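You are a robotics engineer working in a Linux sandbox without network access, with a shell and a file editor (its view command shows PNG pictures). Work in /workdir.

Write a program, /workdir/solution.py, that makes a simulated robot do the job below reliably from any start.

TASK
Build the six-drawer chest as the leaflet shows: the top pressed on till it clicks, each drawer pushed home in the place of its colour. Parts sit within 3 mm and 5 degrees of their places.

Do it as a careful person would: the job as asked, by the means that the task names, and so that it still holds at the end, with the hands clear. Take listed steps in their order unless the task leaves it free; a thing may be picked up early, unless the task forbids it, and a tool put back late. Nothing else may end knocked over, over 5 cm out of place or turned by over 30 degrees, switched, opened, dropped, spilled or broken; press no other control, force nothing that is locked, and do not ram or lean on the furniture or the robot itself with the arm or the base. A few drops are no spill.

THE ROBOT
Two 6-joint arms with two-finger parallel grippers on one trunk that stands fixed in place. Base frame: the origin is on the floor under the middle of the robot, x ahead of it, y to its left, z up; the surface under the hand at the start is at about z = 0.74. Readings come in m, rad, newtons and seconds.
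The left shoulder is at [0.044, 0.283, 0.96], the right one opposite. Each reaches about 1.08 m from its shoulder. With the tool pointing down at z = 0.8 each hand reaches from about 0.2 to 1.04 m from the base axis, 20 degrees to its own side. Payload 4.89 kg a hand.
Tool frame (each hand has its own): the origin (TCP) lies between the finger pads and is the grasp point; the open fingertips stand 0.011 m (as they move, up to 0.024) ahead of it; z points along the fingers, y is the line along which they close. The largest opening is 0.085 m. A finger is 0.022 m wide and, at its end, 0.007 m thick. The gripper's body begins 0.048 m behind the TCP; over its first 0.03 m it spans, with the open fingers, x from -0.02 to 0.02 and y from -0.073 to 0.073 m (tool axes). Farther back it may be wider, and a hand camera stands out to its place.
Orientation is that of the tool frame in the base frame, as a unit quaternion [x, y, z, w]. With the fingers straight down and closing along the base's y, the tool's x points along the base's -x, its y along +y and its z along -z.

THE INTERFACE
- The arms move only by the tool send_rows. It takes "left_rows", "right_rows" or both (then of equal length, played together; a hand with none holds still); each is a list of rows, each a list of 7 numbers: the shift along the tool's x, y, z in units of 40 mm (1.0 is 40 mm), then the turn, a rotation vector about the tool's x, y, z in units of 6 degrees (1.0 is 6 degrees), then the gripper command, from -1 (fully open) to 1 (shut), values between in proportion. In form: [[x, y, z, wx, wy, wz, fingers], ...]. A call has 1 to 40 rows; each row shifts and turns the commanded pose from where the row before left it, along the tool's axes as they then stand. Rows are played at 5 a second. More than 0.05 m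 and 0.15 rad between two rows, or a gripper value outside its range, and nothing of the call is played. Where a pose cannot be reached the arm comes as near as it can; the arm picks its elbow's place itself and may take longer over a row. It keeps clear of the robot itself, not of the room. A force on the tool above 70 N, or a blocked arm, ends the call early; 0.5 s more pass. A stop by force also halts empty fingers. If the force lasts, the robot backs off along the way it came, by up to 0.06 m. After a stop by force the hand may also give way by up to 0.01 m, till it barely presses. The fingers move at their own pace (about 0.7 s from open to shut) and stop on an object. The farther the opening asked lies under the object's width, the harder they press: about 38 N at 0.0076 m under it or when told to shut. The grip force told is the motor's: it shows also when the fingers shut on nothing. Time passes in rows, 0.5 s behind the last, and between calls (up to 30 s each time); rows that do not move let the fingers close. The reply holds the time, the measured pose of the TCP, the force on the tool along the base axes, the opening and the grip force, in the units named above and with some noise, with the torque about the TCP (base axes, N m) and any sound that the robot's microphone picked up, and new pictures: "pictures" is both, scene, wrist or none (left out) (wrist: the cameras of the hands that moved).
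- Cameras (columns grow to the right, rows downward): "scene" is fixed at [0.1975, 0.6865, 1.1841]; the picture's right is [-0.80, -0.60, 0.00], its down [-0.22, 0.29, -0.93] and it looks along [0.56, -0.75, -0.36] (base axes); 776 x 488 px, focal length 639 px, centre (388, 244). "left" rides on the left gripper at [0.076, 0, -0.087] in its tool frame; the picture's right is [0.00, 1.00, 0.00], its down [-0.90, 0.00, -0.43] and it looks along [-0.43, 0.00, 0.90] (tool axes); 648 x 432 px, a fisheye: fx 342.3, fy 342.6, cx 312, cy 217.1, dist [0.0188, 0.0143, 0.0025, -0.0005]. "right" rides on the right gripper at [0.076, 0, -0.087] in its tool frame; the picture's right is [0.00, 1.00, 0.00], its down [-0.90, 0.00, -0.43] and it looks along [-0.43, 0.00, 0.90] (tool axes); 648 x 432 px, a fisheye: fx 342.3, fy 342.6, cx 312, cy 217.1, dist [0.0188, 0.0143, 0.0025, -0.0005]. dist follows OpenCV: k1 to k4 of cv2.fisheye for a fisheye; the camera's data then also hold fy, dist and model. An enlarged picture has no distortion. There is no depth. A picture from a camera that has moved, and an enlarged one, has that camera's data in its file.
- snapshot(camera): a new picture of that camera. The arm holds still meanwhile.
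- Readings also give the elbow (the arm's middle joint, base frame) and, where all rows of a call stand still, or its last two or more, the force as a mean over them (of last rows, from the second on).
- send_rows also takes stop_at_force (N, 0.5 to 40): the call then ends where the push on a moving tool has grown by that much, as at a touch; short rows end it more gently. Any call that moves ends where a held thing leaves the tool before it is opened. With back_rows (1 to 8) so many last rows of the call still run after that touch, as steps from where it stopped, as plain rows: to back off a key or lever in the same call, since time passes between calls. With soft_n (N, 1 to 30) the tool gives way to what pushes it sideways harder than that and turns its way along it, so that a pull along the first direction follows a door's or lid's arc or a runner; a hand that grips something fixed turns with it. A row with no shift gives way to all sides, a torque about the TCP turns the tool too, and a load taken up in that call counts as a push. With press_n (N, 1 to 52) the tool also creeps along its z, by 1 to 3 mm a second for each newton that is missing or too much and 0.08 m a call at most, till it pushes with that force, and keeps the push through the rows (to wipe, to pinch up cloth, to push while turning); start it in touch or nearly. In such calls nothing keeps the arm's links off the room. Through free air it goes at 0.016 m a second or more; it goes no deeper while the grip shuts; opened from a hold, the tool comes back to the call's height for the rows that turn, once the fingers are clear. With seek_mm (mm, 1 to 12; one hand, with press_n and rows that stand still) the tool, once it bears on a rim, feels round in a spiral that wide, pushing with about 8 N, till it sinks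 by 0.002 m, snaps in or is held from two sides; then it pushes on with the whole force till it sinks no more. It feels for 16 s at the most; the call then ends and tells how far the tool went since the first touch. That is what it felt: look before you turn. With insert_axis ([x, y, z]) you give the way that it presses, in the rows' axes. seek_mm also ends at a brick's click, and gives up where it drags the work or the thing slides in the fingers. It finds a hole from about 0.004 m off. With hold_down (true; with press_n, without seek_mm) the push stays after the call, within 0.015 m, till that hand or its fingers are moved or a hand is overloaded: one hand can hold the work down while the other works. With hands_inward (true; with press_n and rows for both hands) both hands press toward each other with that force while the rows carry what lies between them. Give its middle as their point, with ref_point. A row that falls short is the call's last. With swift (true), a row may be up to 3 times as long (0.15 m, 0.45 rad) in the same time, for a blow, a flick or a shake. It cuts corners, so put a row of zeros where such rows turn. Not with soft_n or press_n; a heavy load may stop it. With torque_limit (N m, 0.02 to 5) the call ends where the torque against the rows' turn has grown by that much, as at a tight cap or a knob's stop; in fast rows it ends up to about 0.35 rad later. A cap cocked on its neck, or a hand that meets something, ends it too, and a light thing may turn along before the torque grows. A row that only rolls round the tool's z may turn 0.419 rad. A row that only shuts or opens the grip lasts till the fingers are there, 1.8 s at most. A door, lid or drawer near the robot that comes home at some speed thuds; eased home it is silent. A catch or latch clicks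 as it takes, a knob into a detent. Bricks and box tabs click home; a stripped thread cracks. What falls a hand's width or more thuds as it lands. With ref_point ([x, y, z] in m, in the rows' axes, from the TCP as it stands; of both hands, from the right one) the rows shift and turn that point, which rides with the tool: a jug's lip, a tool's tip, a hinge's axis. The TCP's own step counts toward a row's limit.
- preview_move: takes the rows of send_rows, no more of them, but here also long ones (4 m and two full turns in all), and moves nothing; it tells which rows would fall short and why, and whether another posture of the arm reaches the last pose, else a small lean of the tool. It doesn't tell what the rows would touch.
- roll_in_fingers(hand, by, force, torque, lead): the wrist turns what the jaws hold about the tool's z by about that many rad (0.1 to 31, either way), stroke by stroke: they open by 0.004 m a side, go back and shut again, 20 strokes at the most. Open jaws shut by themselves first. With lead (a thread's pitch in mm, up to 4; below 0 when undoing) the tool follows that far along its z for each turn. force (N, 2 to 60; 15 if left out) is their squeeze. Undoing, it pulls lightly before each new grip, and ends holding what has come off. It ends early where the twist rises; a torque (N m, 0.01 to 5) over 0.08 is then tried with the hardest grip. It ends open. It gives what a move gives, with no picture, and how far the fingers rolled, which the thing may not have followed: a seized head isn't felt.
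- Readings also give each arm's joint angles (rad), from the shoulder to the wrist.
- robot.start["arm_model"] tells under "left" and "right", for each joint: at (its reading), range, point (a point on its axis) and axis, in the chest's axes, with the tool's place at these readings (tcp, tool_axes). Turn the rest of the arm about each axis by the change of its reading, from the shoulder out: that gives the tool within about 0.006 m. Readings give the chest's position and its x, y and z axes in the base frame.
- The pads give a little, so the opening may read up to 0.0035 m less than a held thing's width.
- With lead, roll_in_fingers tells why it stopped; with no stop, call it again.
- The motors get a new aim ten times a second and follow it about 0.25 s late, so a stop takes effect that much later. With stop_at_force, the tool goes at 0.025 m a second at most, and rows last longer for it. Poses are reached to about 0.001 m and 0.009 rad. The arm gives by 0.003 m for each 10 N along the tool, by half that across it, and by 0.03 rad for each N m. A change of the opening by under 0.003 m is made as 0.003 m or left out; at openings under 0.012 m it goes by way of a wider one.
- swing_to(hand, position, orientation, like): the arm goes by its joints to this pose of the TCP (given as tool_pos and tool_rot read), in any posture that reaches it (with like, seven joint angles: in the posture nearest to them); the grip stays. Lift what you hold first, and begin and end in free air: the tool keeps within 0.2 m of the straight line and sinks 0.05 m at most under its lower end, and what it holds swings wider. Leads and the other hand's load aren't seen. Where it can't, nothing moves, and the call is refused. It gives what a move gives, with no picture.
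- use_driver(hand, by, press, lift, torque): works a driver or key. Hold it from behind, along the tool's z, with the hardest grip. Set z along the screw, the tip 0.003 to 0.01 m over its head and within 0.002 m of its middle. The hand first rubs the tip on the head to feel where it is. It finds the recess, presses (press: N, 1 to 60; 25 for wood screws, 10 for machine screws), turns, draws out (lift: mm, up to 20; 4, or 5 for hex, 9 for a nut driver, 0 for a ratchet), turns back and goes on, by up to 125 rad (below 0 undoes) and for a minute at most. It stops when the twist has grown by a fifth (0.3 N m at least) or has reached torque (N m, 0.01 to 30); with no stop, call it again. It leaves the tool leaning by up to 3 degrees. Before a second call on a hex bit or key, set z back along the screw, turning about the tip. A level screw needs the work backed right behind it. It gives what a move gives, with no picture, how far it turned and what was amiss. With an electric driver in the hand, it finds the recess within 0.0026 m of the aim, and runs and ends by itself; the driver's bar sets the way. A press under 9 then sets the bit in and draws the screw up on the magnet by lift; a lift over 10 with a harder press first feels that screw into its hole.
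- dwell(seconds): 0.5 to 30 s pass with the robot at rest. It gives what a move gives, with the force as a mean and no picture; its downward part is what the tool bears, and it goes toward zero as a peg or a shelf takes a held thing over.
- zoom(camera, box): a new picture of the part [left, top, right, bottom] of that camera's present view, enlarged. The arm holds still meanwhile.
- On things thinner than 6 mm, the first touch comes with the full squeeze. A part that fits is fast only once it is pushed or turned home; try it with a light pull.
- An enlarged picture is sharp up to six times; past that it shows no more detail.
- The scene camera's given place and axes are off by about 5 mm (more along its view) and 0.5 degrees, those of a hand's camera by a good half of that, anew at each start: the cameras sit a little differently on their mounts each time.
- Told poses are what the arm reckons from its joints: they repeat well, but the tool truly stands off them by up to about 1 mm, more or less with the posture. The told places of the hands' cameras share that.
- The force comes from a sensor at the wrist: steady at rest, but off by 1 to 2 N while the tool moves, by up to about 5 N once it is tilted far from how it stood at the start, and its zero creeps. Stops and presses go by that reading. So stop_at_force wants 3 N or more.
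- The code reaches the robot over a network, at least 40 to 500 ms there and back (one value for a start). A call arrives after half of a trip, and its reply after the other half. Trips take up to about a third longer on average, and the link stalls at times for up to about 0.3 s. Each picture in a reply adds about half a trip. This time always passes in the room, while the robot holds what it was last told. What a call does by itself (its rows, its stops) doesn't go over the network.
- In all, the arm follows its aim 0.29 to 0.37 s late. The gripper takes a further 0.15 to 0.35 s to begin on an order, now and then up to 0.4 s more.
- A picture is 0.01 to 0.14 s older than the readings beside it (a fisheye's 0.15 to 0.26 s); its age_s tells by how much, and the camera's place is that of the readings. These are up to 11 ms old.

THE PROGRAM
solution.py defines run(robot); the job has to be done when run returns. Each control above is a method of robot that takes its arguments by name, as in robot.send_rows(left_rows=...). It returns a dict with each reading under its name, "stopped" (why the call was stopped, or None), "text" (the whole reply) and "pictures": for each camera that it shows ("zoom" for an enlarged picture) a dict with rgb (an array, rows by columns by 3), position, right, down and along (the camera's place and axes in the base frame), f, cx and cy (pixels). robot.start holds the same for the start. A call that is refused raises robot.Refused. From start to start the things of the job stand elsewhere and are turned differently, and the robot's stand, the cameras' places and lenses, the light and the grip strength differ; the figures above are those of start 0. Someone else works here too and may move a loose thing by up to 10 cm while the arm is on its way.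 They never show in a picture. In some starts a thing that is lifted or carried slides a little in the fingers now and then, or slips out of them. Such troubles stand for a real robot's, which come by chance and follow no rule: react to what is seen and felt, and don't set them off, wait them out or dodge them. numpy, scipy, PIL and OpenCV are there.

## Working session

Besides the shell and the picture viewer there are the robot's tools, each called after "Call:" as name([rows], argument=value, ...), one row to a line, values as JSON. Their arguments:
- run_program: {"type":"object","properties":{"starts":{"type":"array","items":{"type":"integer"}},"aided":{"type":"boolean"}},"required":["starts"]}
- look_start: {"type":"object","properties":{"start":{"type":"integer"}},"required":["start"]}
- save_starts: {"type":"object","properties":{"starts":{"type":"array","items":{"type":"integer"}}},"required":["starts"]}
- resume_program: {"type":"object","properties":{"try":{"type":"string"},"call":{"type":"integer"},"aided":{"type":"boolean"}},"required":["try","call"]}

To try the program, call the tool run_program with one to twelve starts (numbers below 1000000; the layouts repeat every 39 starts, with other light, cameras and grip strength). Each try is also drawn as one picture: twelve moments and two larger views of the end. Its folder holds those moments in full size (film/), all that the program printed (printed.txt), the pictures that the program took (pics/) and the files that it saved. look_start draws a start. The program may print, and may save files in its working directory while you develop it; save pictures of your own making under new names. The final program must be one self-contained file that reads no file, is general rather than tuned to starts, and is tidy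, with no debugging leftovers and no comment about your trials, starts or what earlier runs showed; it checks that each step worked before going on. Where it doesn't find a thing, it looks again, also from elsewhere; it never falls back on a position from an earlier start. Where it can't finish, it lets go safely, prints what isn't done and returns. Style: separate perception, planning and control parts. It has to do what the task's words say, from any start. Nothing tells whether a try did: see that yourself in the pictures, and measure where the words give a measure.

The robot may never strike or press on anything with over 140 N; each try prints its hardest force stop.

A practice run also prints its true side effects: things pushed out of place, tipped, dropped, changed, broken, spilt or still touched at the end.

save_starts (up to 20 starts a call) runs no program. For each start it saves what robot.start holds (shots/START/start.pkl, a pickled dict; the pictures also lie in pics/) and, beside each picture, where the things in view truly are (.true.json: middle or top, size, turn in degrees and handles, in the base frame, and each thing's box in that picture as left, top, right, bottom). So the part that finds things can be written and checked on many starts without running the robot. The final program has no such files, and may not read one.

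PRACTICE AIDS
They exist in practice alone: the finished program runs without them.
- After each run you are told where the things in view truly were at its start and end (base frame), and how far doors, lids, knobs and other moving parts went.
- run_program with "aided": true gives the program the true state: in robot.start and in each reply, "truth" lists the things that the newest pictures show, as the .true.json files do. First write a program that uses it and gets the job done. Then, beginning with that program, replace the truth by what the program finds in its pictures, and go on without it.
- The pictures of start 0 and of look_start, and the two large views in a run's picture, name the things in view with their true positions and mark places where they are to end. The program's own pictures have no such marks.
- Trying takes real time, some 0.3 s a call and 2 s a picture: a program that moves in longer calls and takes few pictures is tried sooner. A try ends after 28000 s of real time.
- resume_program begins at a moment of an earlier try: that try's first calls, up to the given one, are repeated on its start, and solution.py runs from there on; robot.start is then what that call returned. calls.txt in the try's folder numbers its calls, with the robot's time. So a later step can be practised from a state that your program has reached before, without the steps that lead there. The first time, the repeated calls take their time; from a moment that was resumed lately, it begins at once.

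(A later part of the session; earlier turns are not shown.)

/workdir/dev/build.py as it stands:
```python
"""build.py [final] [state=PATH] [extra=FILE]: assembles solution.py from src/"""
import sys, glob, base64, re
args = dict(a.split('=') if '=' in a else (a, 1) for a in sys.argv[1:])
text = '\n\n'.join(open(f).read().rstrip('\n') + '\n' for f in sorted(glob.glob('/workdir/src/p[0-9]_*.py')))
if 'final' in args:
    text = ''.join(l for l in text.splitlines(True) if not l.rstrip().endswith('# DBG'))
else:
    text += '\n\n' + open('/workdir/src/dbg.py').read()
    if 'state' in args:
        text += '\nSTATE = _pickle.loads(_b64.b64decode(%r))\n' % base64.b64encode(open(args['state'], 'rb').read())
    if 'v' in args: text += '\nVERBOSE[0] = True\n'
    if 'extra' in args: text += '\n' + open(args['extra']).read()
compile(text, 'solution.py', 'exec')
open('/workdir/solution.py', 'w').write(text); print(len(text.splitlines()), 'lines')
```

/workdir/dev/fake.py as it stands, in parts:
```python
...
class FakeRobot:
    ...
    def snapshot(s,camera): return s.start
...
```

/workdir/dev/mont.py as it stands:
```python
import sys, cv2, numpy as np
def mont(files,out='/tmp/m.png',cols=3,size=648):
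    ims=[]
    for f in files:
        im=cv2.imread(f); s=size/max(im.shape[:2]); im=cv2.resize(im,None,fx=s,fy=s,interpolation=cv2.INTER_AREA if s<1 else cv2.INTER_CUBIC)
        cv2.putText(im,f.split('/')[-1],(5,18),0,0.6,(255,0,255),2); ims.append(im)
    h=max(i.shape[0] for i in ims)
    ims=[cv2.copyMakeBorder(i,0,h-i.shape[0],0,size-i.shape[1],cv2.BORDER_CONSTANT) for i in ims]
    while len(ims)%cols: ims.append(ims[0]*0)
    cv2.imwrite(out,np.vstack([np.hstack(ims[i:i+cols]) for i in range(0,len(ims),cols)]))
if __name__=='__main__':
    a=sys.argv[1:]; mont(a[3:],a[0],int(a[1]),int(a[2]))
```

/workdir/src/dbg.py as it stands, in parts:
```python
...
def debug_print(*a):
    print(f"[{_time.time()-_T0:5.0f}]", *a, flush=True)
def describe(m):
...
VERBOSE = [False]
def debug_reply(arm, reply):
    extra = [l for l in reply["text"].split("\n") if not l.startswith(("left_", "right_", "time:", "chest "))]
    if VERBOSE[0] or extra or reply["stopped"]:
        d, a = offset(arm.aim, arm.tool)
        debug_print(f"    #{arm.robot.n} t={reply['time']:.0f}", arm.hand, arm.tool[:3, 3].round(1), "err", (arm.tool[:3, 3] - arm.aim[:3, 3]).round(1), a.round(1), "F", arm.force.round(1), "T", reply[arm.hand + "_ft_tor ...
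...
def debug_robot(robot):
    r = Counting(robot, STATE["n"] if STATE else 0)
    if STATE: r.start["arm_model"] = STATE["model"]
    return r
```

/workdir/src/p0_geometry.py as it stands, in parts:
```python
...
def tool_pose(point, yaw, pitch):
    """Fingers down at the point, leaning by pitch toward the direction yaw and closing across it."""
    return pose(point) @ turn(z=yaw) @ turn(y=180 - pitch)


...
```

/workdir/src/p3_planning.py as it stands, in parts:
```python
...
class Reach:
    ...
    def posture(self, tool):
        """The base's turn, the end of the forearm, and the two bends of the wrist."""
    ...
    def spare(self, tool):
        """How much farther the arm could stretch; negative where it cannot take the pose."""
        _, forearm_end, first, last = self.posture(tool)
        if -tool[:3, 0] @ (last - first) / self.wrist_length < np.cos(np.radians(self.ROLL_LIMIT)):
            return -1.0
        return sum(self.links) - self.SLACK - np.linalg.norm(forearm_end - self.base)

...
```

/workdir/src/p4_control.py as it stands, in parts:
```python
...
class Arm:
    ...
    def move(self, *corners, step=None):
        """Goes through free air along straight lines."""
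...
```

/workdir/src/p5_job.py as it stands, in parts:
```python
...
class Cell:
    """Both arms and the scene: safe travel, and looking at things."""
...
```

Call:
run_program(starts=[0,1,11,19], aided=true)

```text
start 0: the program crashed; ended at 48 s after 24 calls; force stops 0; side effects: none; picture: runs/008_start0/film.png
truly, at the start (base frame, m): ribbed upright middle [0.85, 0.09, 0.811], turned -90.0 degrees; ribbed upright middle [0.85, 0.152, 0.811], turned -90.0 degrees; ribbed upright middle [0.85, 0.214, 0.811], turned -90.0 degrees; back sheet middle [0.83, 0.291, 0.811], turned 0.0 degrees; chest shelf middle [0.672, 0.052, 0.763], turned -90.0 degrees; chest shelf middle [0.672, 0.138, 0.763], turned -90.0 degrees; chest shelf middle [0.672, 0.224, 0.763], turned -90.0 degrees; chest shelf middle [0.672, 0.31, 0.763], turned -90.0 degrees; small yellow drawer middle [0.849, -0.312, 0.77], turned -90.0 degrees; small blue drawer middle [0.679, -0.22, 0.77], turned -90.0 degrees; small blue drawer middle [0.644, -0.493, 0.77], turned -84.0 degrees; small red drawer middle [0.849, -0.22, 0.77], turned -90.0 degrees; small red drawer middle [0.679, -0.404, 0.77], turned -90.0 degrees; small yellow drawer middle [0.679, -0.312, 0.77], turned -90.0 degrees; chest top middle [0.661, -0.07, 0.77], turned -90.0 degrees; chest frame middle [0.816, -0.07, 0.821], turned -90.0 degrees
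truly, at the end (base frame, m): ribbed upright middle [0.85, 0.09, 0.811], turned -90.0 degrees; ribbed upright middle [0.85, 0.152, 0.811], turned -90.0 degrees; ribbed upright middle [0.85, 0.214, 0.811], turned -90.0 degrees; back sheet middle [0.83, 0.291, 0.811], turned 0.0 degrees; chest shelf middle [0.672, 0.052, 0.763], turned -90.0 degrees; chest shelf middle [0.672, 0.138, 0.763], turned -90.0 degrees; chest shelf middle [0.672, 0.224, 0.763], turned -90.0 degrees; chest shelf middle [0.672, 0.31, 0.763], turned -90.0 degrees; small yellow drawer middle [0.849, -0.312, 0.77], turned -90.0 degrees; small blue drawer middle [0.679, -0.22, 0.77], turned -90.0 degrees; small blue drawer middle [0.644, -0.493, 0.77], turned -84.0 degrees; small red drawer middle [0.849, -0.22, 0.77], turned -90.0 degrees; small red drawer middle [0.679, -0.404, 0.77], turned -90.0 degrees; small yellow drawer middle [0.679, -0.312, 0.77], turned -90.0 degrees; chest top middle [0.661, -0.07, 0.77], turned -90.0 degrees
 [ 1.2 -1.2  0.4] T [0.11, 0.12, -0.01] gap 85.2 | left joints allow a turn about the tool's z of: [2.618, -3.491] / the right forearm leant on something, up to 12 N
[   54]     #19 t=36 left [ 778.8  -59.1 1078.2] err [-0.3  0.3 -0.7] [-0.2  0.1 -0.1] F [ 0.1 -0.2  0.2] T [0.04, 0.12, 0.02] gap 85.2 | left joints allow a turn about the tool's z of: [3.142, -2.793] / the right forearm leant on something, up to 13 N
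[   58]     #21 t=39 left [ 674.2 -154.2 1022.4] err [-0.4  0.1 -0.2] [ 0.3 -0.1  0.2] F [ 1.5 -0.8  0.6] T [0.05, 0.22, 0.16] gap 85.2 | left joints allow a turn about the tool's z of: [4.189, -1.745] / the right forearm leant on something, up to 12 N
[   63] frame (816.42 -70.29 752.38 | 0.00 0.00 -0.06) [np.float64(0.74), np.float64(0.81), np.float64(0.92), np.float64(0.84), np.float64(0.6), np.float64(0.8), np.float64(0.81), np.float64(0.81)]
[   63] mounts ['(-1.11 2.44 0.72 | -0.13 -0.08 0.09)', '(0.49 -2.12 -2.94 | 0.02 -0.23 -0.16)']
[   70]     #23 t=47 left [ 480.2  450.  1119.8] err [ 0.2  0.  -0.2] [-0.   0.  -0.1] F [ 0.1  0.2 -0.2] T [0.1, 0.08, 0.0] gap 85.2 | left joints allow a turn about the tool's z of: [2.618, -3.316] / the right forearm leant on something, up to 19 N
[   71]     #24 t=48 right [ 487.8 -446.6 1118.9] err [0. 0. 0.] [0. 0. 0.] F [-1.  -0.4 -0.1] T [0.03, -0.14, 0.02] gap 85.2 | right joints allow a turn about the tool's z of: [3.316, -2.618] / the right forearm leant on something, up to 21 N / stops so far: 1 / stopped in row 2 (right hand): the arm was blocked; the commanded pose is now the measured one
Traceback (most recent call last):
  File "solution.py", line 1141, in run
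    Survey(cell).run()
    ~~~~~~~~~~~~~~~~^^
  File "solution.py", line 1045, in run
    self.read_leaflet()
    ~~~~~~~~~~~~~~~~~^^
  File "solution.py", line 1088, in read_leaflet
    cell.go_to_view(arm, middle, 330, yaw, 30)
    ~~~~~~~~~~~~~~~^^^^^^^^^^^^^^^^^^^^^^^^^^^
  File "solution.py", line 1024, in go_to_view
    return arm.move(*corners)
           ~~~~~~~~^^^^^^^^^^
  File "solution.py", line 919, in move
    raise Trouble(f"the {self.hand} arm was stopped: {stopped}")
<run_path>.Trouble: the right arm was stopped: stopped in row 2 (right hand): the arm was blocked; the commanded pose is now the measured one

start 1: the program ran to its end; ended at 91 s after 46 calls; force stops 0; side effects: none; picture: runs/008_start1/film.png
truly, at the start (base frame, m): ribbed upright middle [0.9, 0.04, 0.811], turned -90.0 degrees; ribbed upright middle [0.9, 0.102, 0.811], turned -90.0 degrees; ribbed upright middle [0.9, 0.164, 0.811], turned -90.0 degrees; back sheet middle [0.88, 0.241, 0.811], turned 0.0 degrees; chest shelf middle [0.722, 0.002, 0.763], turned -90.0 degrees; chest shelf middle [0.722, 0.088, 0.763], turned -90.0 degrees; chest shelf middle [0.722, 0.174, 0.763], turned -90.0 degrees; chest shelf middle [0.722, 0.26, 0.763], turned -90.0 degrees; small yellow drawer middle [0.899, -0.362, 0.77], turned -90.0 degrees; small blue drawer middle [0.687, -0.287, 0.77], turned 90.0 degrees; small blue drawer middle [0.894, -0.494, 0.77], turned -96.0 degrees; small red drawer middle [0.899, -0.27, 0.77], turned -90.0 degrees; small red drawer middle [0.684, -0.489, 0.77], turned 53.0 degrees; small yellow drawer middle [0.729, -0.362, 0.77], turned -90.0 degrees; chest top middle [0.676, -0.14, 0.77], turned 100.0 degrees; chest kit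 board middle [0.805, -0.12, 0.758], turned -90.0 degrees
truly, at the end (base frame, m): ribbed upright middle [0.9, 0.04, 0.811], turned -90.0 degrees; ribbed upright middle [0.9, 0.102, 0.811], turned -90.0 degrees; ribbed upright middle [0.9, 0.164, 0.811], turned -90.0 degrees; back sheet middle [0.88, 0.241, 0.811], turned 0.0 degrees; chest shelf middle [0.722, 0.002, 0.763], turned -90.0 degrees; chest shelf middle [0.722, 0.088, 0.763], turned -90.0 degrees; chest shelf middle [0.722, 0.174, 0.763], turned -90.0 degrees; chest shelf middle [0.722, 0.26, 0.763], turned -90.0 degrees; small yellow drawer middle [0.899, -0.362, 0.77], turned -90.0 degrees; small blue drawer middle [0.687, -0.287, 0.77], turned 90.0 degrees; small blue drawer middle [0.894, -0.494, 0.77], turned -96.0 degrees; small red drawer middle [0.899, -0.27, 0.77], turned -90.0 degrees; small red drawer middle [0.684, -0.489, 0.77], turned 53.0 degrees; small yellow drawer middle [0.729, -0.362, 0.77], turned -90.0 degrees; chest top middle [0.676, -0.14, 0.77], turned 100.0 degrees
94
[  327]   candidate red drawer (957.98 -269.40 753.25 | 0.00 -0.00 -179.95) 0.68
[  327]   candidate red drawer (635.66 -452.79 753.97 | 0.00 -0.00 -37.13) 0.74
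[  327]   candidate red drawer (850.97 -269.59 753.67 | -0.00 -0.00 0.11) 0.89
[  328]   candidate red drawer (957.89 -269.41 753.31 | 0.00 -0.00 -179.96) 0.68
[  328]   candidate red drawer (850.99 -269.64 753.66 | -0.00 -0.00 0.11) 0.89
[  328]   candidate red drawer (720.38 -517.02 753.60 | -0.00 0.00 142.83) 0.94
[  328]   candidate red drawer (715.45 -513.38 753.42 | -0.00 0.00 142.78) 0.71
[  328] found [('red drawer', '(-146.48 -397.06 0.49 | 0.00 -0.00 142.72)'), ('red drawer', '(-15.39 -149.92 0.56 | -0.00 0.00 -0.00)')]
[  331]   candidate yellow drawer (681.77 -361.66 753.62 | 0.00 -0.00 0.07) 0.95
[  331]   candidate yellow drawer (851.18 -361.28 753.62 | -0.00 -0.00 0.10) 0.97
[  332]   candidate yellow drawer (958.15 -361.08 753.16 | 0.00 -0.00 -179.87) 0.76
[  332]   candidate yellow drawer (788.48 -361.45 754.02 | -0.00 -0.00 -179.90) 0.73
[  332]   candidate yellow drawer (787.77 -361.63 753.46 | -0.00 -0.00 -179.92) 0.73
[  332]   candidate yellow drawer (681.79 -361.68 753.62 | 0.00 -0.00 0.07) 0.95
[  332]   candidate yellow drawer (958.12 -361.09 753.18 | 0.00 -0.00 -179.87) 0.76
[  332]   candidate yellow drawer (958.09 -361.08 753.20 | 0.00 -0.00 -179.87) 0.76
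[  332]   candidate yellow drawer (958.20 -361.10 753.13 | 0.00 -0.00 -179.87) 0.76
[  332] found [('yellow drawer', '(-15.38 -241.55 0.51 | -0.00 0.00 -0.01)'), ('yellow drawer', '(-184.79 -241.61 0.51 | -0.00 0.00 -0.04)')]
[  335]   candidate blue drawer (846.66 -487.62 753.53 | -0.00 -0.00 -6.13) 0.94
[  335]   candidate blue drawer (733.56 -286.98 754.00 | -0.00 -0.00 179.75) 0.84
[  335]   candidate blue drawer (952.89 -499.14 753.15 | 0.00 -0.00 173.81) 0.7
[  335]   candidate blue drawer (622.82 -286.48 753.28 | 0.00 0.00 -0.29) 0.67
[  335]   candidate blue drawer (952.94 -499.17 753.11 | 0.00 -0.00 173.81) 0.7
[  336]   candidate blue drawer (627.38 -286.54 752.25 | 0.00 0.00 -0.31) 0.65
[  336]   candidate blue drawer (733.54 -286.96 754.00 | -0.00 -0.00 179.75) 0.84
[  336]   candidate blue drawer (846.66 -487.67 753.52 | -0.00 -0.00 -6.13) 0.94
[  336]   candidate blue drawer (733.52 -286.97 754.00 | -0.00 -0.00 179.75) 0.84
[  336] found [('blue drawer', '(-20.14 -367.89 0.42 | -0.00 0.00 -6.24)'), ('blue drawer', '(-132.86 -167.03 0.89 | 0.00 -0.00 179.64)')]
[  336] CHECKPOINT call 46 t=None surveyed

start 11: the program ran to its end; ended at 169 s after 70 calls; force stops 0; side effects: none; picture: runs/008_start11/film.png
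truly, at the start (base frame, m): ribbed upright middle [0.85, 0.04, 0.811], turned -90.0 degrees; ribbed upright middle [0.85, 0.102, 0.811], turned -90.0 degrees; ribbed upright middle [0.85, 0.164, 0.811], turned -90.0 degrees; back sheet middle [0.83, 0.241, 0.811], turned 0.0 degrees; chest shelf middle [0.672, 0.002, 0.763], turned -90.0 degrees; chest shelf middle [0.672, 0.088, 0.763], turned -90.0 degrees; chest shelf middle [0.672, 0.174, 0.763], turned -90.0 degrees; chest shelf middle [0.672, 0.26, 0.763], turned -90.0 degrees; small yellow drawer middle [0.849, -0.362, 0.77], turned -90.0 degrees; small blue drawer middle [0.679, -0.27, 0.77], turned -90.0 degrees; small blue drawer middle [0.85, -0.515, 0.77], turned -123.0 degrees; small red drawer middle [0.86, -0.262, 0.77], turned 100.0 degrees; small red drawer middle [0.686, -0.491, 0.77], turned -60.0 degrees; small yellow drawer middle [0.655, -0.365, 0.77], turned -96.0 degrees; chest top middle [0.661, -0.12, 0.77], turned -90.0 degrees; chest frame middle [0.816, -0.12, 0.821], turned -90.0 degrees
truly, at the end (base frame, m): ribbed upright middle [0.85, 0.04, 0.811], turned -90.0 degrees; ribbed upright middle [0.85, 0.102, 0.811], turned -90.0 degrees; ribbed upright middle [0.85, 0.164, 0.811], turned -90.0 degrees; back sheet middle [0.83, 0.241, 0.811], turned 0.0 degrees; chest shelf middle [0.672, 0.002, 0.763], turned -90.0 degrees; chest shelf middle [0.672, 0.088, 0.763], turned -90.0 degrees; chest shelf middle [0.672, 0.174, 0.763], turned -90.0 degrees; chest shelf middle [0.672, 0.26, 0.763], turned -90.0 degrees; small yellow drawer middle [0.849, -0.362, 0.77], turned -90.0 degrees; small blue drawer middle [0.679, -0.27, 0.77], turned -90.0 degrees; small blue drawer middle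 [0.85, -0.515, 0.77], turned -123.0 degrees; small red drawer middle [0.86, -0.262, 0.77], turned 100.0 degrees; small red drawer middle [0.686, -0.491, 0.77], turned -60.0 degrees; small yellow drawer middle [0.655, -0.365, 0.77], turned -96.0 degrees; chest top middle [0.661, -0.12, 0.77], turned -90.0 degrees
.00 0.18) 0.92
[  403]   candidate yellow drawer (904.48 -362.28 753.48 | 0.00 0.00 179.40) 0.6
[  403]   candidate yellow drawer (910.83 -361.79 752.04 | -0.00 -0.00 179.80) 0.6
[  403]   candidate yellow drawer (909.35 -361.20 752.83 | 0.00 0.00 -179.82) 0.62
[  403]   candidate yellow drawer (802.44 -361.60 753.12 | -0.00 -0.00 0.13) 0.92
[  403]   candidate yellow drawer (802.37 -361.59 753.17 | -0.00 -0.00 0.16) 0.93
[  403] found []
[  410]     #59 t=151 left [ 479.8  449.2 1120.1] err [-0.2 -0.8  0.1] [-0.   0.1 -0.2] F [-1.   0.5 -0.2] T [-0.02, 0.02, 0.01] gap 85.2 | left joints allow a turn about the tool's z of: [2.618, -3.316]
[  413]     #60 t=153 right [ 637.3 -466.3 1100.3] err [ 0.2 -0.6 -0.6] [-0.1  0.  -0.1] F [ 0.1 -0.7  0. ] T [0.05, -0.14, 0.02] gap 85.2 | right joints allow a turn about the tool's z of: [2.793, -3.142]
[  416]     #62 t=156 right [ 636.9 -305.5 1100.8] err [-0.4  0.2 -0.1] [ 0.  -0.1 -0.2] F [-0.6 -0.3  0.3] T [0.13, -0.12, 0.04] gap 85.2 | right joints allow a turn about the tool's z of: [2.443, -3.491]
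[  420]     #64 t=158 right [ 637.2 -125.5 1100.8] err [-0.2  0.2 -0.1] [-0.1  0.2  0. ] F [-0.4 -0.1  0.2] T [0.14, -0.08, 0.03] gap 85.2 | right joints allow a turn about the tool's z of: [2.094, -3.84]
[  426]     #66 t=162 right [ 479.1 -449.6 1119.8] err [-0.9  0.4 -0.2] [ 0.1 -0.1  0.3] F [-0.7 -0.6 -0.5] T [-0.08, -0.01, -0.01] gap 85.2 | right joints allow a turn about the tool's z of: [3.316, -2.618]
[  429]     #67 t=165 left [ 637.4   94.3 1100.5] err [-0.2  0.  -0.4] [-0.1  0.  -0.1] F [-0.1 -0.5  1. ] T [-0.01, -0.01, 0.03] gap 85.2 | left joints allow a turn about the tool's z of: [2.793, -3.142]
[  433]     #69 t=168 left [ 637.7  254.3 1101.3] err [-0.   0.   0.4] [-0.1  0.  -0.1] F [-0.8 -0.   0.6] T [0.04, -0.08, 0.04] gap 85.2 | left joints allow a turn about the tool's z of: [2.443, -3.491]
[  444]   candidate yellow drawer (607.77 -359.02 753.79 | 0.00 -0.00 -6.38) 0.91
[  445]   candidate yellow drawer (802.58 -361.77 753.15 | 0.00 -0.00 -0.15) 0.9
[  445]   candidate yellow drawer (713.96 -370.88 753.77 | -0.00 -0.00 173.62) 0.73
[  445]   candidate yellow drawer (903.87 -362.30 752.34 | -0.00 -0.00 179.57) 0.54
[  445]   candidate yellow drawer (607.77 -359.03 753.79 | 0.00 -0.00 -6.38) 0.91
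[  446]   candidate yellow drawer (713.41 -370.82 753.89 | -0.00 -0.00 173.62) 0.73
[  446] found [('yellow drawer', '(-208.31 -239.42 0.51 | 0.00 -0.00 -6.33)')]
[  446] CHECKPOINT call 70 t=None surveyed

start 19: the program crashed; ended at 110 s after 45 calls; force stops 0; side effects: none; picture: runs/008_start19/film.png
truly, at the start (base frame, m): ribbed upright middle [0.85, 0.09, 0.811], turned -90.0 degrees; ribbed upright middle [0.85, 0.152, 0.811], turned -90.0 degrees; ribbed upright middle [0.85, 0.214, 0.811], turned -90.0 degrees; back sheet middle [0.83, 0.291, 0.811], turned 0.0 degrees; chest shelf middle [0.672, 0.052, 0.763], turned -90.0 degrees; chest shelf middle [0.672, 0.138, 0.763], turned -90.0 degrees; chest shelf middle [0.672, 0.224, 0.763], turned -90.0 degrees; chest shelf middle [0.672, 0.31, 0.763], turned -90.0 degrees; small yellow drawer middle [0.859, -0.308, 0.77], turned 86.0 degrees; small blue drawer middle [0.785, -0.495, 0.77], turned -90.0 degrees; small blue drawer middle [0.849, -0.404, 0.77], turned -90.0 degrees; small red drawer middle [0.849, -0.22, 0.77], turned -90.0 degrees; small red drawer middle [0.679, -0.369, 0.77], turned 79.0 degrees; small yellow drawer middle [0.7, -0.255, 0.77], turned -85.0 degrees; chest top middle [0.661, -0.07, 0.77], turned -90.0 degrees; chest kit board middle [0.755, -0.07, 0.758], turned -90.0 degrees
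truly, at the end (base frame, m): ribbed upright middle [0.85, 0.09, 0.811], turned -90.0 degrees; ribbed upright middle [0.85, 0.152, 0.811], turned -90.0 degrees; ribbed upright middle [0.85, 0.214, 0.811], turned -90.0 degrees; back sheet middle [0.83, 0.291, 0.811], turned 0.0 degrees; chest shelf middle [0.672, 0.052, 0.763], turned -90.0 degrees; chest shelf middle [0.672, 0.138, 0.763], turned -90.0 degrees; chest shelf middle [0.672, 0.224, 0.763], turned -90.0 degrees; chest shelf middle [0.672, 0.31, 0.763], turned -90.0 degrees; small yellow drawer middle [0.859, -0.308, 0.77], turned 86.0 degrees; small blue drawer middle [0.785, -0.495, 0.77], turned -90.0 degrees; small blue drawer middle [0.849, -0.404, 0.77], turned -90.0 degrees; small red drawer middle [0.849, -0.22, 0.77], turned -90.0 degrees; small red drawer middle [0.679, -0.369, 0.77], turned 79.0 degrees; small yellow drawer middle [0.7, -0.255, 0.77], turned -85.0 degrees; chest top middle [0.661, -0.07, 0.77], turned -90.0 degrees
0.92
[  336]   candidate blue drawer (801.29 -404.14 753.01 | 0.00 -0.00 0.03) 0.89
[  336]   candidate blue drawer (842.96 -494.50 753.44 | 0.00 0.00 -179.83) 0.74
[  337]   candidate blue drawer (908.48 -404.16 752.39 | -0.00 -0.00 179.99) 0.66
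[  337]   candidate blue drawer (801.33 -404.16 752.99 | 0.00 -0.00 0.03) 0.89
[  337]   candidate blue drawer (842.90 -494.49 753.48 | 0.00 0.00 -179.83) 0.74
[  337]   candidate blue drawer (902.57 -404.13 752.72 | -0.00 -0.00 179.99) 0.59
[  337]   candidate blue drawer (908.33 -404.18 752.47 | -0.00 -0.00 179.99) 0.66
[  337]   candidate blue drawer (737.20 -494.84 753.38 | -0.00 -0.00 0.18) 0.92
[  337] found [('blue drawer', '(-78.58 -424.68 0.44 | -0.00 0.00 0.23)'), ('blue drawer', '(-14.63 -333.91 0.09 | -0.00 0.00 0.08)')]
[  359]     #44 t=109 left [ 479.3  449.7 1119.5] err [-0.7 -0.3 -0.5] [ 0.1  0.  -0. ] F [-1.   0.1  0.4] T [0.09, 0.06, -0.02] gap 85.1 | left joints allow a turn about the tool's z of: [2.618, -3.316] / the right forearm leant on something, up to 20 N
[  360]     #45 t=110 right [ 484.2 -449.4 1122.2] err [0. 0. 0.] [0. 0. 0.] F [ 0.3 -0.5 -0.8] T [0.08, 0.04, 0.01] gap 85.1 | right joints allow a turn about the tool's z of: [3.316, -2.618] / the right forearm leant on something, up to 37 N / stops so far: 1 / stopped in row 2 (right hand): the arm was blocked; the commanded pose is now the measured one
Traceback (most recent call last):
  File "solution.py", line 1141, in run
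    Survey(cell).run()
    ~~~~~~~~~~~~~~~~^^
  File "solution.py", line 1046, in run
    self.find_parts()
    ~~~~~~~~~~~~~~~^^
  File "solution.py", line 1117, in find_parts
    views.append(cell.view_region(arm, middle, (170, 170), yaw))
                 ~~~~~~~~~~~~~~~~^^^^^^^^^^^^^^^^^^^^^^^^^^^^^^
  File "solution.py", line 1029, in view_region
    self.go_to_view(arm, middle, 430, yaw, pitch)
    ~~~~~~~~~~~~~~~^^^^^^^^^^^^^^^^^^^^^^^^^^^^^^
  File "solution.py", line 1024, in go_to_view
    return arm.move(*corners)
           ~~~~~~~~^^^^^^^^^^
  File "solution.py", line 919, in move
    raise Trouble(f"the {self.hand} arm was stopped: {stopped}")
<run_path>.Trouble: the right arm was stopped: stopped in row 2 (right hand): the arm was blocked; the commanded pose is now the measured one
```

```bash
cd /workdir && grep -n "leant" runs/008_start*/printed.txt | cut -c1-130,200-330 | head -20; ls runs/008_start0/film; cat runs/008_start0/calls.txt | tail -12 | cut -c1-200
```

```text
runs/008_start0/printed.txt:13:[   40]     #14 t=25 right [ 479.  -449.2 1121.2] err [-1.   0.8  1.2] [ 0.  -0.1  0. ] F [-0.5  0.ut the tool's z of: [3.316, -2.618] / the right forearm leant on something, up to 17 N
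runs/008_start0/printed.txt:14:[   45]     #15 t=30 left [820.3 131.3 990.2] err [ 0.4  0.6 -0.1] [-0.2 -0.  -0.1] F [ 0.7 -0.2  0the tool's z of: [1.396, -4.712] / the right forearm leant on something, up to 13 N
runs/008_start0/printed.txt:15:[   49]     #17 t=33 left [677.7  72.9 990.6] err [-0.1  1.1  0.3] [-0.2 -0.1 -0. ] F [ 1.2 -1.2  0he tool's z of: [2.618, -3.491] / the right forearm leant on something, up to 12 N
runs/008_start0/printed.txt:16:[   54]     #19 t=36 left [ 778.8  -59.1 1078.2] err [-0.3  0.3 -0.7] [-0.2  0.1 -0.1] F [ 0.1 -0.2 the tool's z of: [3.142, -2.793] / the right forearm leant on something, up to 13 N
runs/008_start0/printed.txt:17:[   58]     #21 t=39 left [ 674.2 -154.2 1022.4] err [-0.4  0.1 -0.2] [ 0.3 -0.1  0.2] F [ 1.5 -0.8 the tool's z of: [4.189, -1.745] / the right forearm leant on something, up to 12 N
runs/008_start0/printed.txt:20:[   70]     #23 t=47 left [ 480.2  450.  1119.8] err [ 0.2  0.  -0.2] [-0.   0.  -0.1] F [ 0.1  0.2he tool's z of: [2.618, -3.316] / the right forearm leant on something, up to 19 N
runs/008_start0/printed.txt:21:[   71]     #24 t=48 right [ 487.8 -446.6 1118.9] err [0. 0. 0.] [0. 0. 0.] F [-1.  -0.4 -0.1] T [0's z of: [3.316, -2.618] / the right forearm leant on something, up to 21 N / stops so far: 1 / stopped in row 2 (right hand): the 
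runs/008_start19/printed.txt:13:[   44]     #14 t=27 right [ 479.7 -449.3 1120.8] err [-0.3  0.7  0.8] [0. 0. 0.] F [ 0.1 -0.5 -0.e tool's z of: [3.316, -2.618] / the right forearm leant on something, up to 20 N
runs/008_start19/printed.txt:14:[   48]     #15 t=32 left [814.3 132.6 993.9] err [0.4 1.2 0.1] [ 0.1  0.1 -0. ] F [-1.6 -1.6  0.1e tool's z of: [1.396, -4.712] / the right forearm leant on something, up to 15 N
runs/008_start19/printed.txt:15:[   53]     #17 t=35 left [ 793.3  -32.2 1082.9] err [0.5 0.9 0.6] [ 0.2 -0.   0.1] F [-0.6 -0.2  the tool's z of: [2.269, -3.665] / the right forearm leant on something, up to 15 N
runs/008_start19/printed.txt:16:[   57]     #19 t=38 left [ 773.   -58.  1082.4] err [-0.1  0.7  0.1] [ 0.2  0.1 -0. ] F [ 0.2 -0.t the tool's z of: [3.142, -2.793] / the right forearm leant on something, up to 15 N
runs/008_start19/printed.txt:17:[   63]     #21 t=42 left [ 668.9 -153.2 1026.4] err [0.3 0.4 0.4] [-0.  -0.2  0. ] F [ 1.5 -0.2  e tool's z of: [4.189, -1.745] / the right forearm leant on something, up to 15 N
runs/008_start19/printed.txt:20:[   75]     #23 t=50 left [ 480.   449.6 1119.4] err [ 0.  -0.4 -0.6] [ 0.  -0.1  0. ] F [-0.2  0.t the tool's z of: [2.618, -3.316] / the right forearm leant on something, up to 21 N
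runs/008_start19/printed.txt:21:[   78]     #24 t=53 right [ 856.9 -321.3 1002.3] err [ 0.4 -0.9 -0.3] [-0.1  0.1  0. ] F [1.6 0.4 the tool's z of: [2.967, -2.967] / the right forearm leant on something, up to 33 N
runs/008_start19/printed.txt:40:[  106]     #39 t=70 right [ 479.1 -448.7 1120.8] err [-0.9  1.3  0.8] [-0.2 -0.1 -0.2] F [ 0.2 -0ut the tool's z of: [3.316, -2.618] / the right forearm leant on something, up to 19 N
runs/008_start19/printed.txt:41:[  110]     #40 t=74 left [ 669.2  109.7 1100.1] err [ 0.7 -0.1 -0.4] [-0.2 -0.1  0.2] F [ 0.3 -0.t the tool's z of: [3.316, -2.618] / the right forearm leant on something, up to 17 N
runs/008_start19/printed.txt:42:[  114]     #42 t=76 left [ 668.   269.2 1099.7] err [-0.7 -0.6 -0.8] [-0.  -0.1 -0.3] F [0.2 0.1 he tool's z of: [2.967, -2.967] / the right forearm leant on something, up to 20 N
runs/008_start19/printed.txt:116:[  359]     #44 t=109 left [ 479.3  449.7 1119.5] err [-0.7 -0.3 -0.5] [ 0.1  0.  -0. ] F [-1.   bout the tool's z of: [2.618, -3.316] / the right forearm leant on something, up to 20 N
runs/008_start19/printed.txt:117:[  360]     #45 t=110 right [ 484.2 -449.4 1122.2] err [0. 0. 0.] [0. 0. 0.] F [ 0.3 -0.5 -0.8] Tol's z of: [3.316, -2.618] / the right forearm leant on something, up to 37 N / stops so far: 1 / stopped in row 2 (right hand): th
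00_0s.png
01_11s.png
02_11s.png
03_17s.png
04_25s.png
05_25s.png
06_33s.png
07_33s.png
08_39s.png
09_47s.png
10_47s.png
11_48s.png
13 21.0 s zoom
14 24.8 s send_rows
15 29.6 s send_rows
16 29.7 s zoom
17 33.0 s send_rows
18 33.1 s zoom
19 36.1 s send_rows
20 36.1 s zoom
21 39.3 s send_rows
22 39.4 s zoom
23 46.6 s send_rows
24 47.7 s send_rows
```

View /workdir/runs/008_start0/film.png

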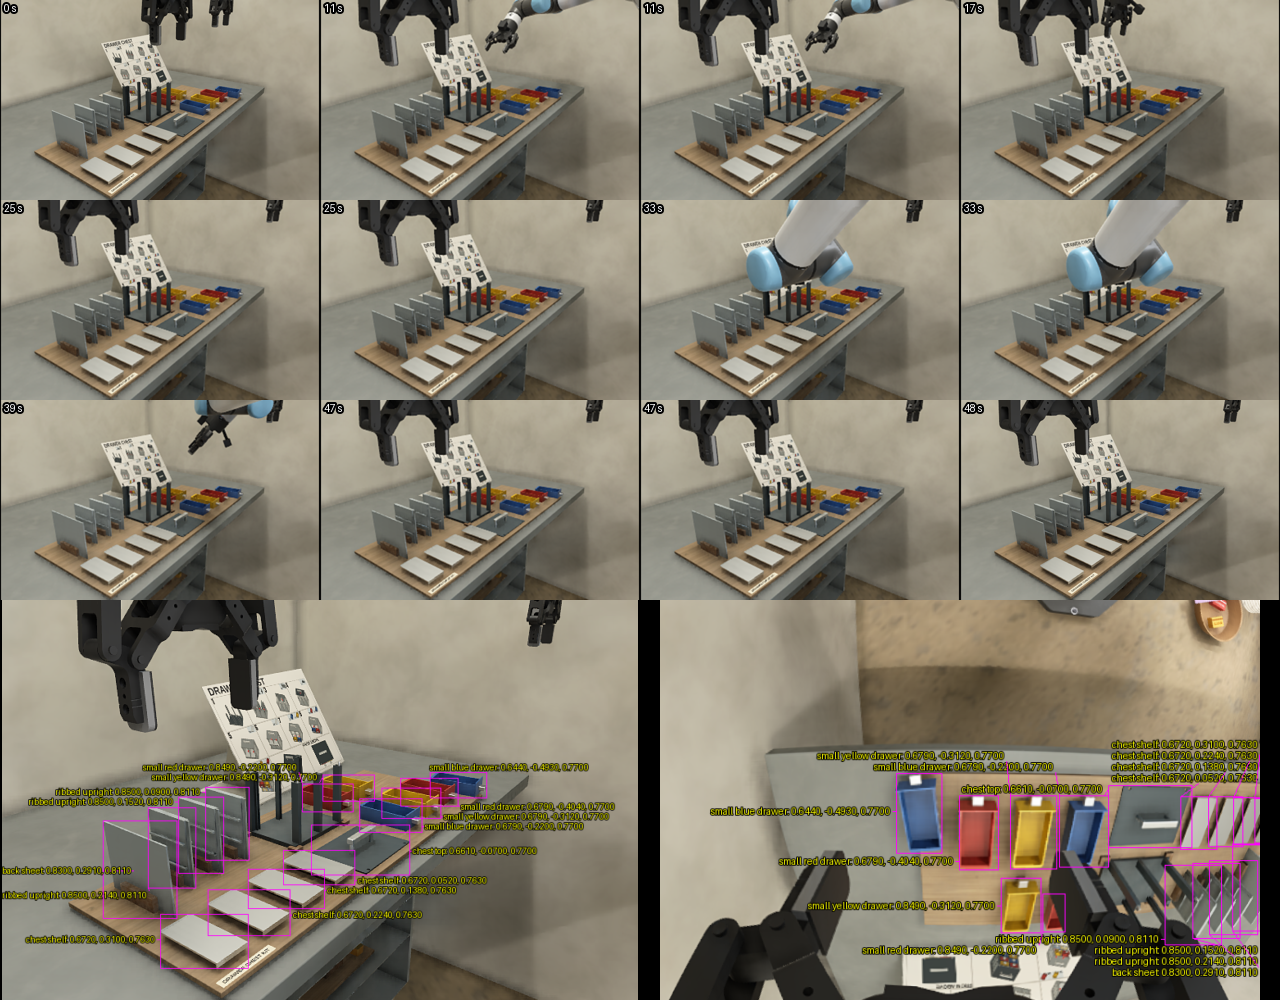

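```bash
cd /workdir && python3 - <<'EOF'
s=open('src/dbg.py').read()
s=s.replace('''    print(f"[{_time.time()-_T0:5.0f}]", *a, flush=True)''','''    with open("log.txt", "a") as f: print(f"[{_time.time()-_T0:4.0f}]", *a, file=f)''')
s=s.replace('''("left_", "right_", "time:", "chest ")''','''("left_", "right_", "time:", "chest ", "left joints allow", "right joints allow")''')
s=s.replace('''    if VERBOSE[0] or extra''','''    extra = [l for l in extra if not l.startswith("stops so far")]
    if any("leant" in l for l in extra): print("LEANT", arm.robot.n, extra)
    if VERBOSE[0] or extra''')
open('src/dbg.py','w').write(s)
EOF
cat > dev/x_room.py <<'EOF'
def run(robot):
    robot = debug_robot(robot); c = Cell(robot); L, R = c.left, c.right
    R.move(tool_pose((600, -250, 1120), 0, 0))
    for yaw, pitch in ((0, 75), (-45, 75), (-75, 80), (-115, 75), (60, 75)):
        L.move(tool_pose((620, 200 if yaw < 30 else 400, 1200), yaw, pitch)); robot.snapshot(camera="left")
    L.move(tool_pose((500, 350, 1150), 0, 0))
    for yaw, pitch in ((-45, 60), (-90, 75), (-130, 60)):
        R.move(tool_pose((680, -330, 1200), yaw, pitch)); robot.snapshot(camera="right")
EOF
python3 dev/build.py extra=dev/x_room.py
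```

```text
1209 lines
```

Call:
run_program(starts=[0])

```text
start 0: the program crashed; ended at 24 s after 13 calls; force stops 0; side effects: none; picture: runs/009_start0/film.png
truly, at the start (base frame, m): ribbed upright middle [0.85, 0.09, 0.811], turned -90.0 degrees; ribbed upright middle [0.85, 0.152, 0.811], turned -90.0 degrees; ribbed upright middle [0.85, 0.214, 0.811], turned -90.0 degrees; back sheet middle [0.83, 0.291, 0.811], turned 0.0 degrees; chest shelf middle [0.672, 0.052, 0.763], turned -90.0 degrees; chest shelf middle [0.672, 0.138, 0.763], turned -90.0 degrees; chest shelf middle [0.672, 0.224, 0.763], turned -90.0 degrees; chest shelf middle [0.672, 0.31, 0.763], turned -90.0 degrees; small yellow drawer middle [0.849, -0.312, 0.77], turned -90.0 degrees; small blue drawer middle [0.679, -0.22, 0.77], turned -90.0 degrees; small blue drawer middle [0.644, -0.493, 0.77], turned -84.0 degrees; small red drawer middle [0.849, -0.22, 0.77], turned -90.0 degrees; small red drawer middle [0.679, -0.404, 0.77], turned -90.0 degrees; small yellow drawer middle [0.679, -0.312, 0.77], turned -90.0 degrees; chest top middle [0.661, -0.07, 0.77], turned -90.0 degrees; chest frame middle [0.816, -0.07, 0.821], turned -90.0 degrees
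truly, at the end (base frame, m): ribbed upright middle [0.85, 0.09, 0.811], turned -90.0 degrees; ribbed upright middle [0.85, 0.152, 0.811], turned -90.0 degrees; ribbed upright middle [0.85, 0.214, 0.811], turned -90.0 degrees; back sheet middle [0.83, 0.291, 0.811], turned 0.0 degrees; chest shelf middle [0.672, 0.052, 0.763], turned -90.0 degrees; chest shelf middle [0.672, 0.138, 0.763], turned -90.0 degrees; chest shelf middle [0.672, 0.224, 0.763], turned -90.0 degrees; chest shelf middle [0.672, 0.31, 0.763], turned -90.0 degrees; small yellow drawer middle [0.849, -0.312, 0.77], turned -90.0 degrees; small blue drawer middle [0.679, -0.22, 0.77], turned -90.0 degrees; small blue drawer middle [0.644, -0.493, 0.77], turned -84.0 degrees; small red drawer middle [0.849, -0.22, 0.77], turned -90.0 degrees; small red drawer middle [0.679, -0.404, 0.77], turned -90.0 degrees; small yellow drawer middle [0.679, -0.312, 0.77], turned -90.0 degrees; chest top middle [0.661, -0.07, 0.77], turned -90.0 degrees; chest frame middle [0.816, -0.07, 0.821], turned -90.0 degrees
Traceback (most recent call last):
  File "solution.py", line 1206, in run
    L.move(tool_pose((620, 200 if yaw < 30 else 400, 1200), yaw, pitch)); robot.snapshot(camera="left")
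    ~~~~~~^^^^^^^^^^^^^^^^^^^^^^^^^^^^^^^^^^^^^^^^^^^^^^^^^^^^^^^^^^^^^^
  File "solution.py", line 923, in move
    raise Trouble(f"the {self.hand} arm fell short by {np.linalg.norm(distance):.0f} mm")
<run_path>.Trouble: the left arm fell short by 16 mm
```

```bash
cd /workdir && cat runs/009_start0/log.txt | cut -c1-400; ls runs/009_start0/pics; python3 dev/mont.py /tmp/m.png 2 648 runs/009_start0/pics/005_left.png runs/009_start0/pics/007_left.png runs/009_start0/pics/009_left.png runs/009_start0/pics/011_left.png; cat runs/009_start0/calls.txt
```

```text
[  32]     #12 t=24 left [ 620.   383.6 1199.3] err [  0.  -11.5  -0.7] [ 1.9  9.2 10.6] F [ 1.3 -0.4  0.3] T [-0.01, 0.12, 0.19] gap 85.2 | left hand out of reach, approached as far as the arm can: row 39 (row 39: the arm would meet the robot's body; short by 0.005 m and 0.105 rad)
[  34]     #13 t=24 left [ 620.1  383.6 1199.3] err [  0.1 -16.4  -0.7] [ 2.2 12.9 14.8] F [ 1.4 -0.3  0.2] T [-0.01, 0.13, 0.2] gap 85.2 | left hand out of reach, approached as far as the arm can: row 1 (row 1: the arm would meet the robot's body; short by 0.005 m and 0.105 rad)
000_left.json
000_left.png
000_right.json
000_right.png
000_scene.json
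000_scene.png
001_left.json
001_left.png
002_right.json
002_right.png
005_left.json
005_left.png
008_left.json
008_left.png
010_left.json
010_left.png
013_left.json
013_left.png
1 0.1 s snapshot
2 0.2 s snapshot
3 1.5 s send_rows
4 4.6 s send_rows
5 4.7 s snapshot
6 8.4 s send_rows
7 8.5 s snapshot
8 11.4 s send_rows
9 11.5 s snapshot
10 15.0 s send_rows
11 15.1 s snapshot
12 23.6 s send_rows
13 24.4 s send_rows[ WARN:0@0.015] global loadsave.cpp:275 findDecoder imread_('runs/009_start0/pics/007_left.png'): can't open/read file: check file path/integrity
Traceback (most recent call last):
  File "/workdir/dev/mont.py", line 12, in <module>
    a=sys.argv[1:]; mont(a[3:],a[0],int(a[1]),int(a[2]))
                    ~~~~^^^^^^^^^^^^^^^^^^^^^^^^^^^^^^^^
  File "/workdir/dev/mont.py", line 5, in mont
    im=cv2.imread(f); s=size/max(im.shape[:2]); im=cv2.resize(im,None,fx=s,fy=s,interpolation=cv2.INTER_AREA if s<1 else cv2.INTER_CUBIC)
                                 ^^^^^^^^
AttributeError: 'NoneType' object has no attribute 'shape'
```

View /tmp/m.png

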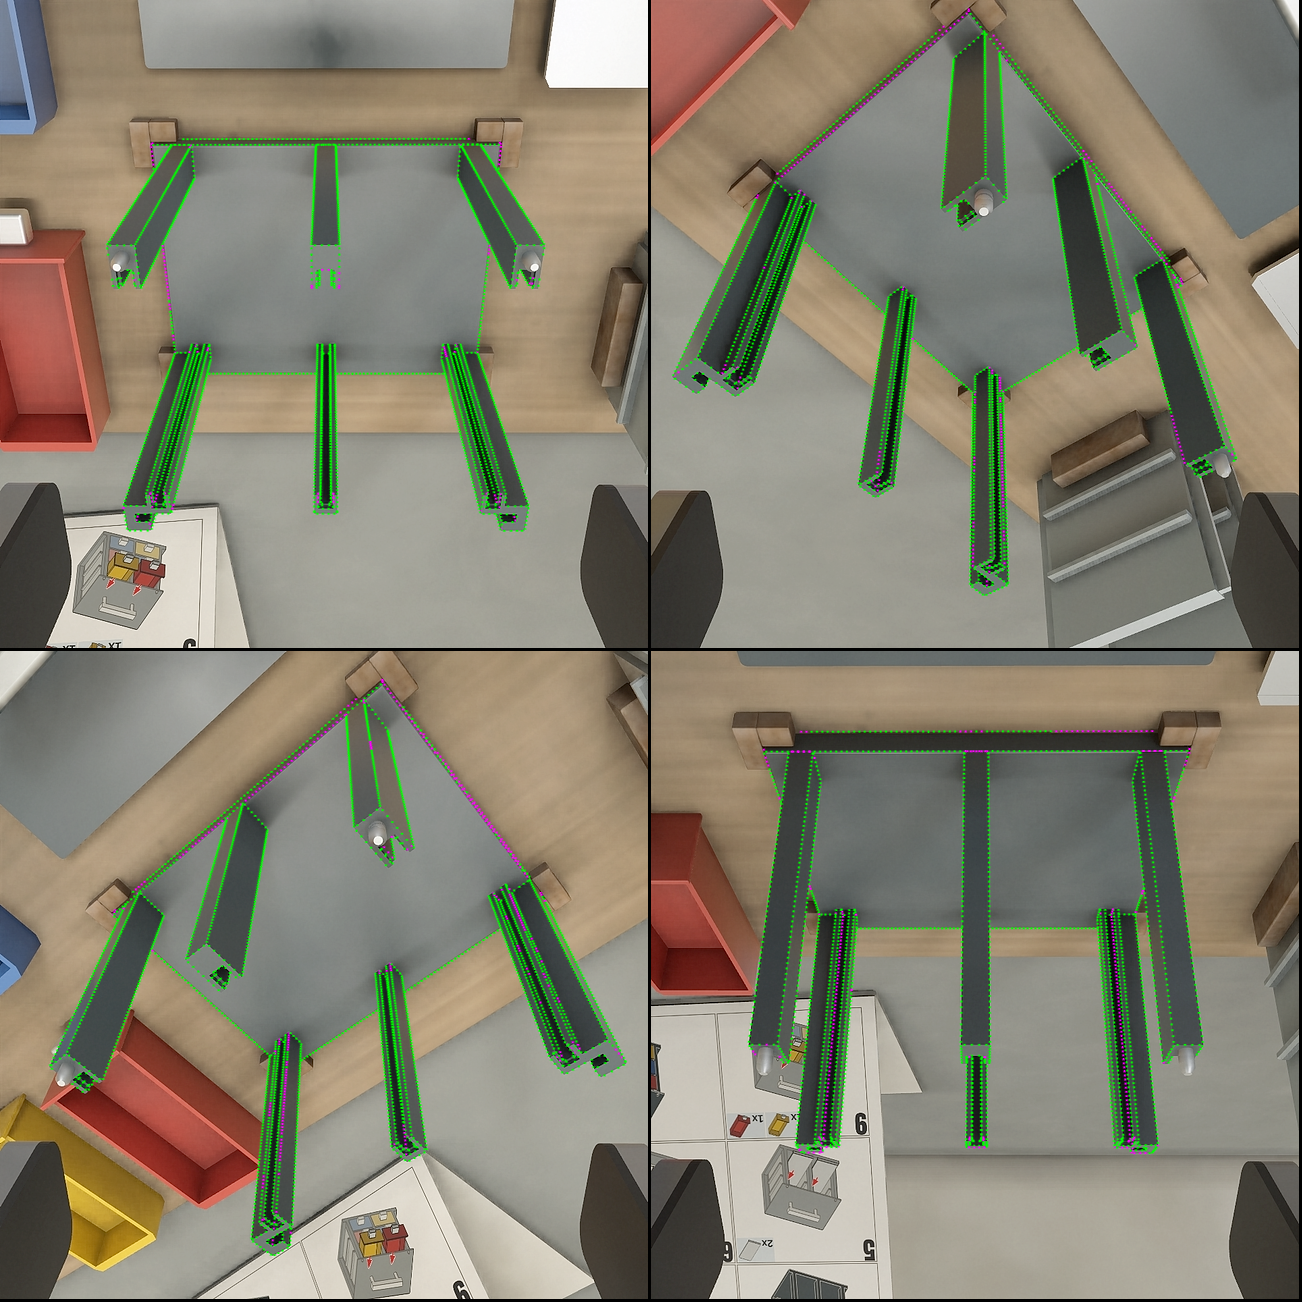

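```bash
cd /workdir && python3 - <<'EOF'
import cv2,numpy as np
ims=[cv2.imread(f'runs/009_start0/pics/{n:03d}_left.png')[::-1,::-1] for n in (5,8,10,13)]
cv2.imwrite('/tmp/m.png',np.vstack([np.hstack(ims[:2]),np.hstack(ims[2:])]))
EOF
```

```text
(no output)
```

View /tmp/m.png

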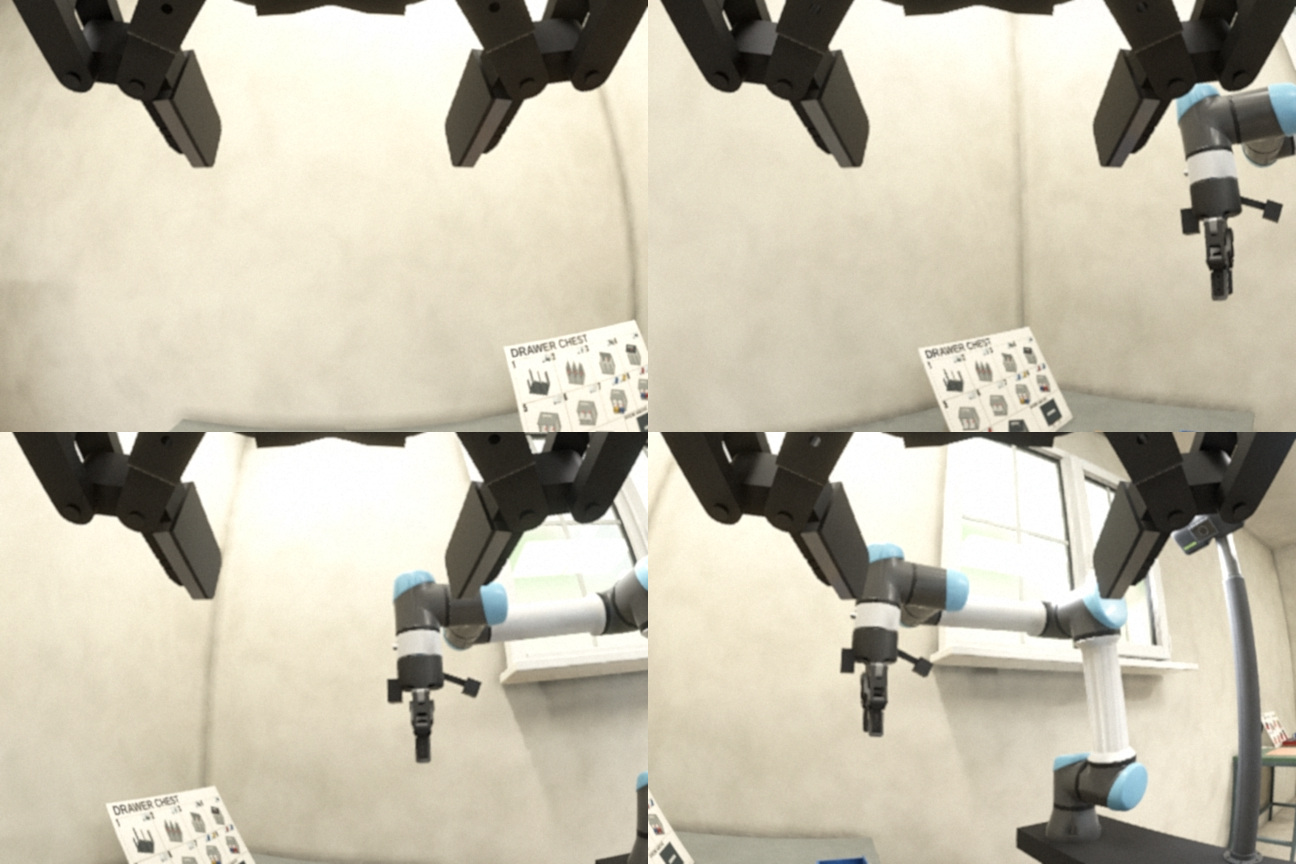

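```bash
cd /workdir && cat > dev/x_room.py <<'EOF'
def run(robot):
    robot = debug_robot(robot); c = Cell(robot); L, R = c.left, c.right
    R.move(tool_pose((850, -250, 1020), 0, 20))
    for p, yaw, pitch in (((620, 100, 1250), -110, 65), ((450, 50, 1150), -100, 75), ((420, 0, 1400), -100, 60)):
        L.move(tool_pose(p, yaw, pitch)); robot.snapshot(camera="left")
    L.move(tool_pose((550, 300, 1150), 0, 0))
    for p, yaw, pitch in (((800, -400, 1200), -125, 60), ((600, -380, 1200), -125, 60)):
        R.move(tool_pose((800, -300, 1150), -60, 20)); R.move(tool_pose(p, yaw, pitch)); robot.snapshot(camera="right")
EOF
python3 dev/build.py extra=dev/x_room.py; cat > /tmp/t.py <<'EOF'
exec(open('/workdir/dev/fake.py').read())
r=FakeRobot(0); c=Cell(r); R=c.right
for t in (tool_pose((480,-450,1120),0,0),tool_pose((800,-400,1200),-125,60),tool_pose((600,-380,1200),-125,60)):
    print(R.reach.spare(t),R.reach.posture(t))
EOF
python3 /tmp/t.py
```

```text
1209 lines
305.91415452821593 (np.float64(-22.65290915226883), array([ 336.08, -535.22, 1361.98]), array([ 387.72, -411.49, 1361.98]), array([ 480.  , -450.  , 1361.98]))
-106.2876770131262 (np.float64(3.810413635286323), array([ 861.51, -366.62, 1394.54]), array([ 852.6 , -232.84, 1394.54]), array([ 920.2 , -228.34, 1320.99]))
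53.17277164547693 (np.float64(6.625623487568297), array([ 670.51, -349.08, 1396.46]), array([ 655.04, -215.9 , 1396.46]), array([ 720.2 , -208.34, 1320.99]))
```

```bash
cd /workdir && sed -i 's/((800, -400, 1200), -125, 60), ((600, -380, 1200), -125, 60)/((740, -400, 1080), -125, 60), ((600, -400, 1200), -125, 60)/; s/R.move(tool_pose((800, -300, 1150), -60, 20))/R.move(tool_pose((700, -300, 1100), -60, 20))/' dev/x_room.py && python3 dev/build.py extra=dev/x_room.py
```

```text
1209 lines
```

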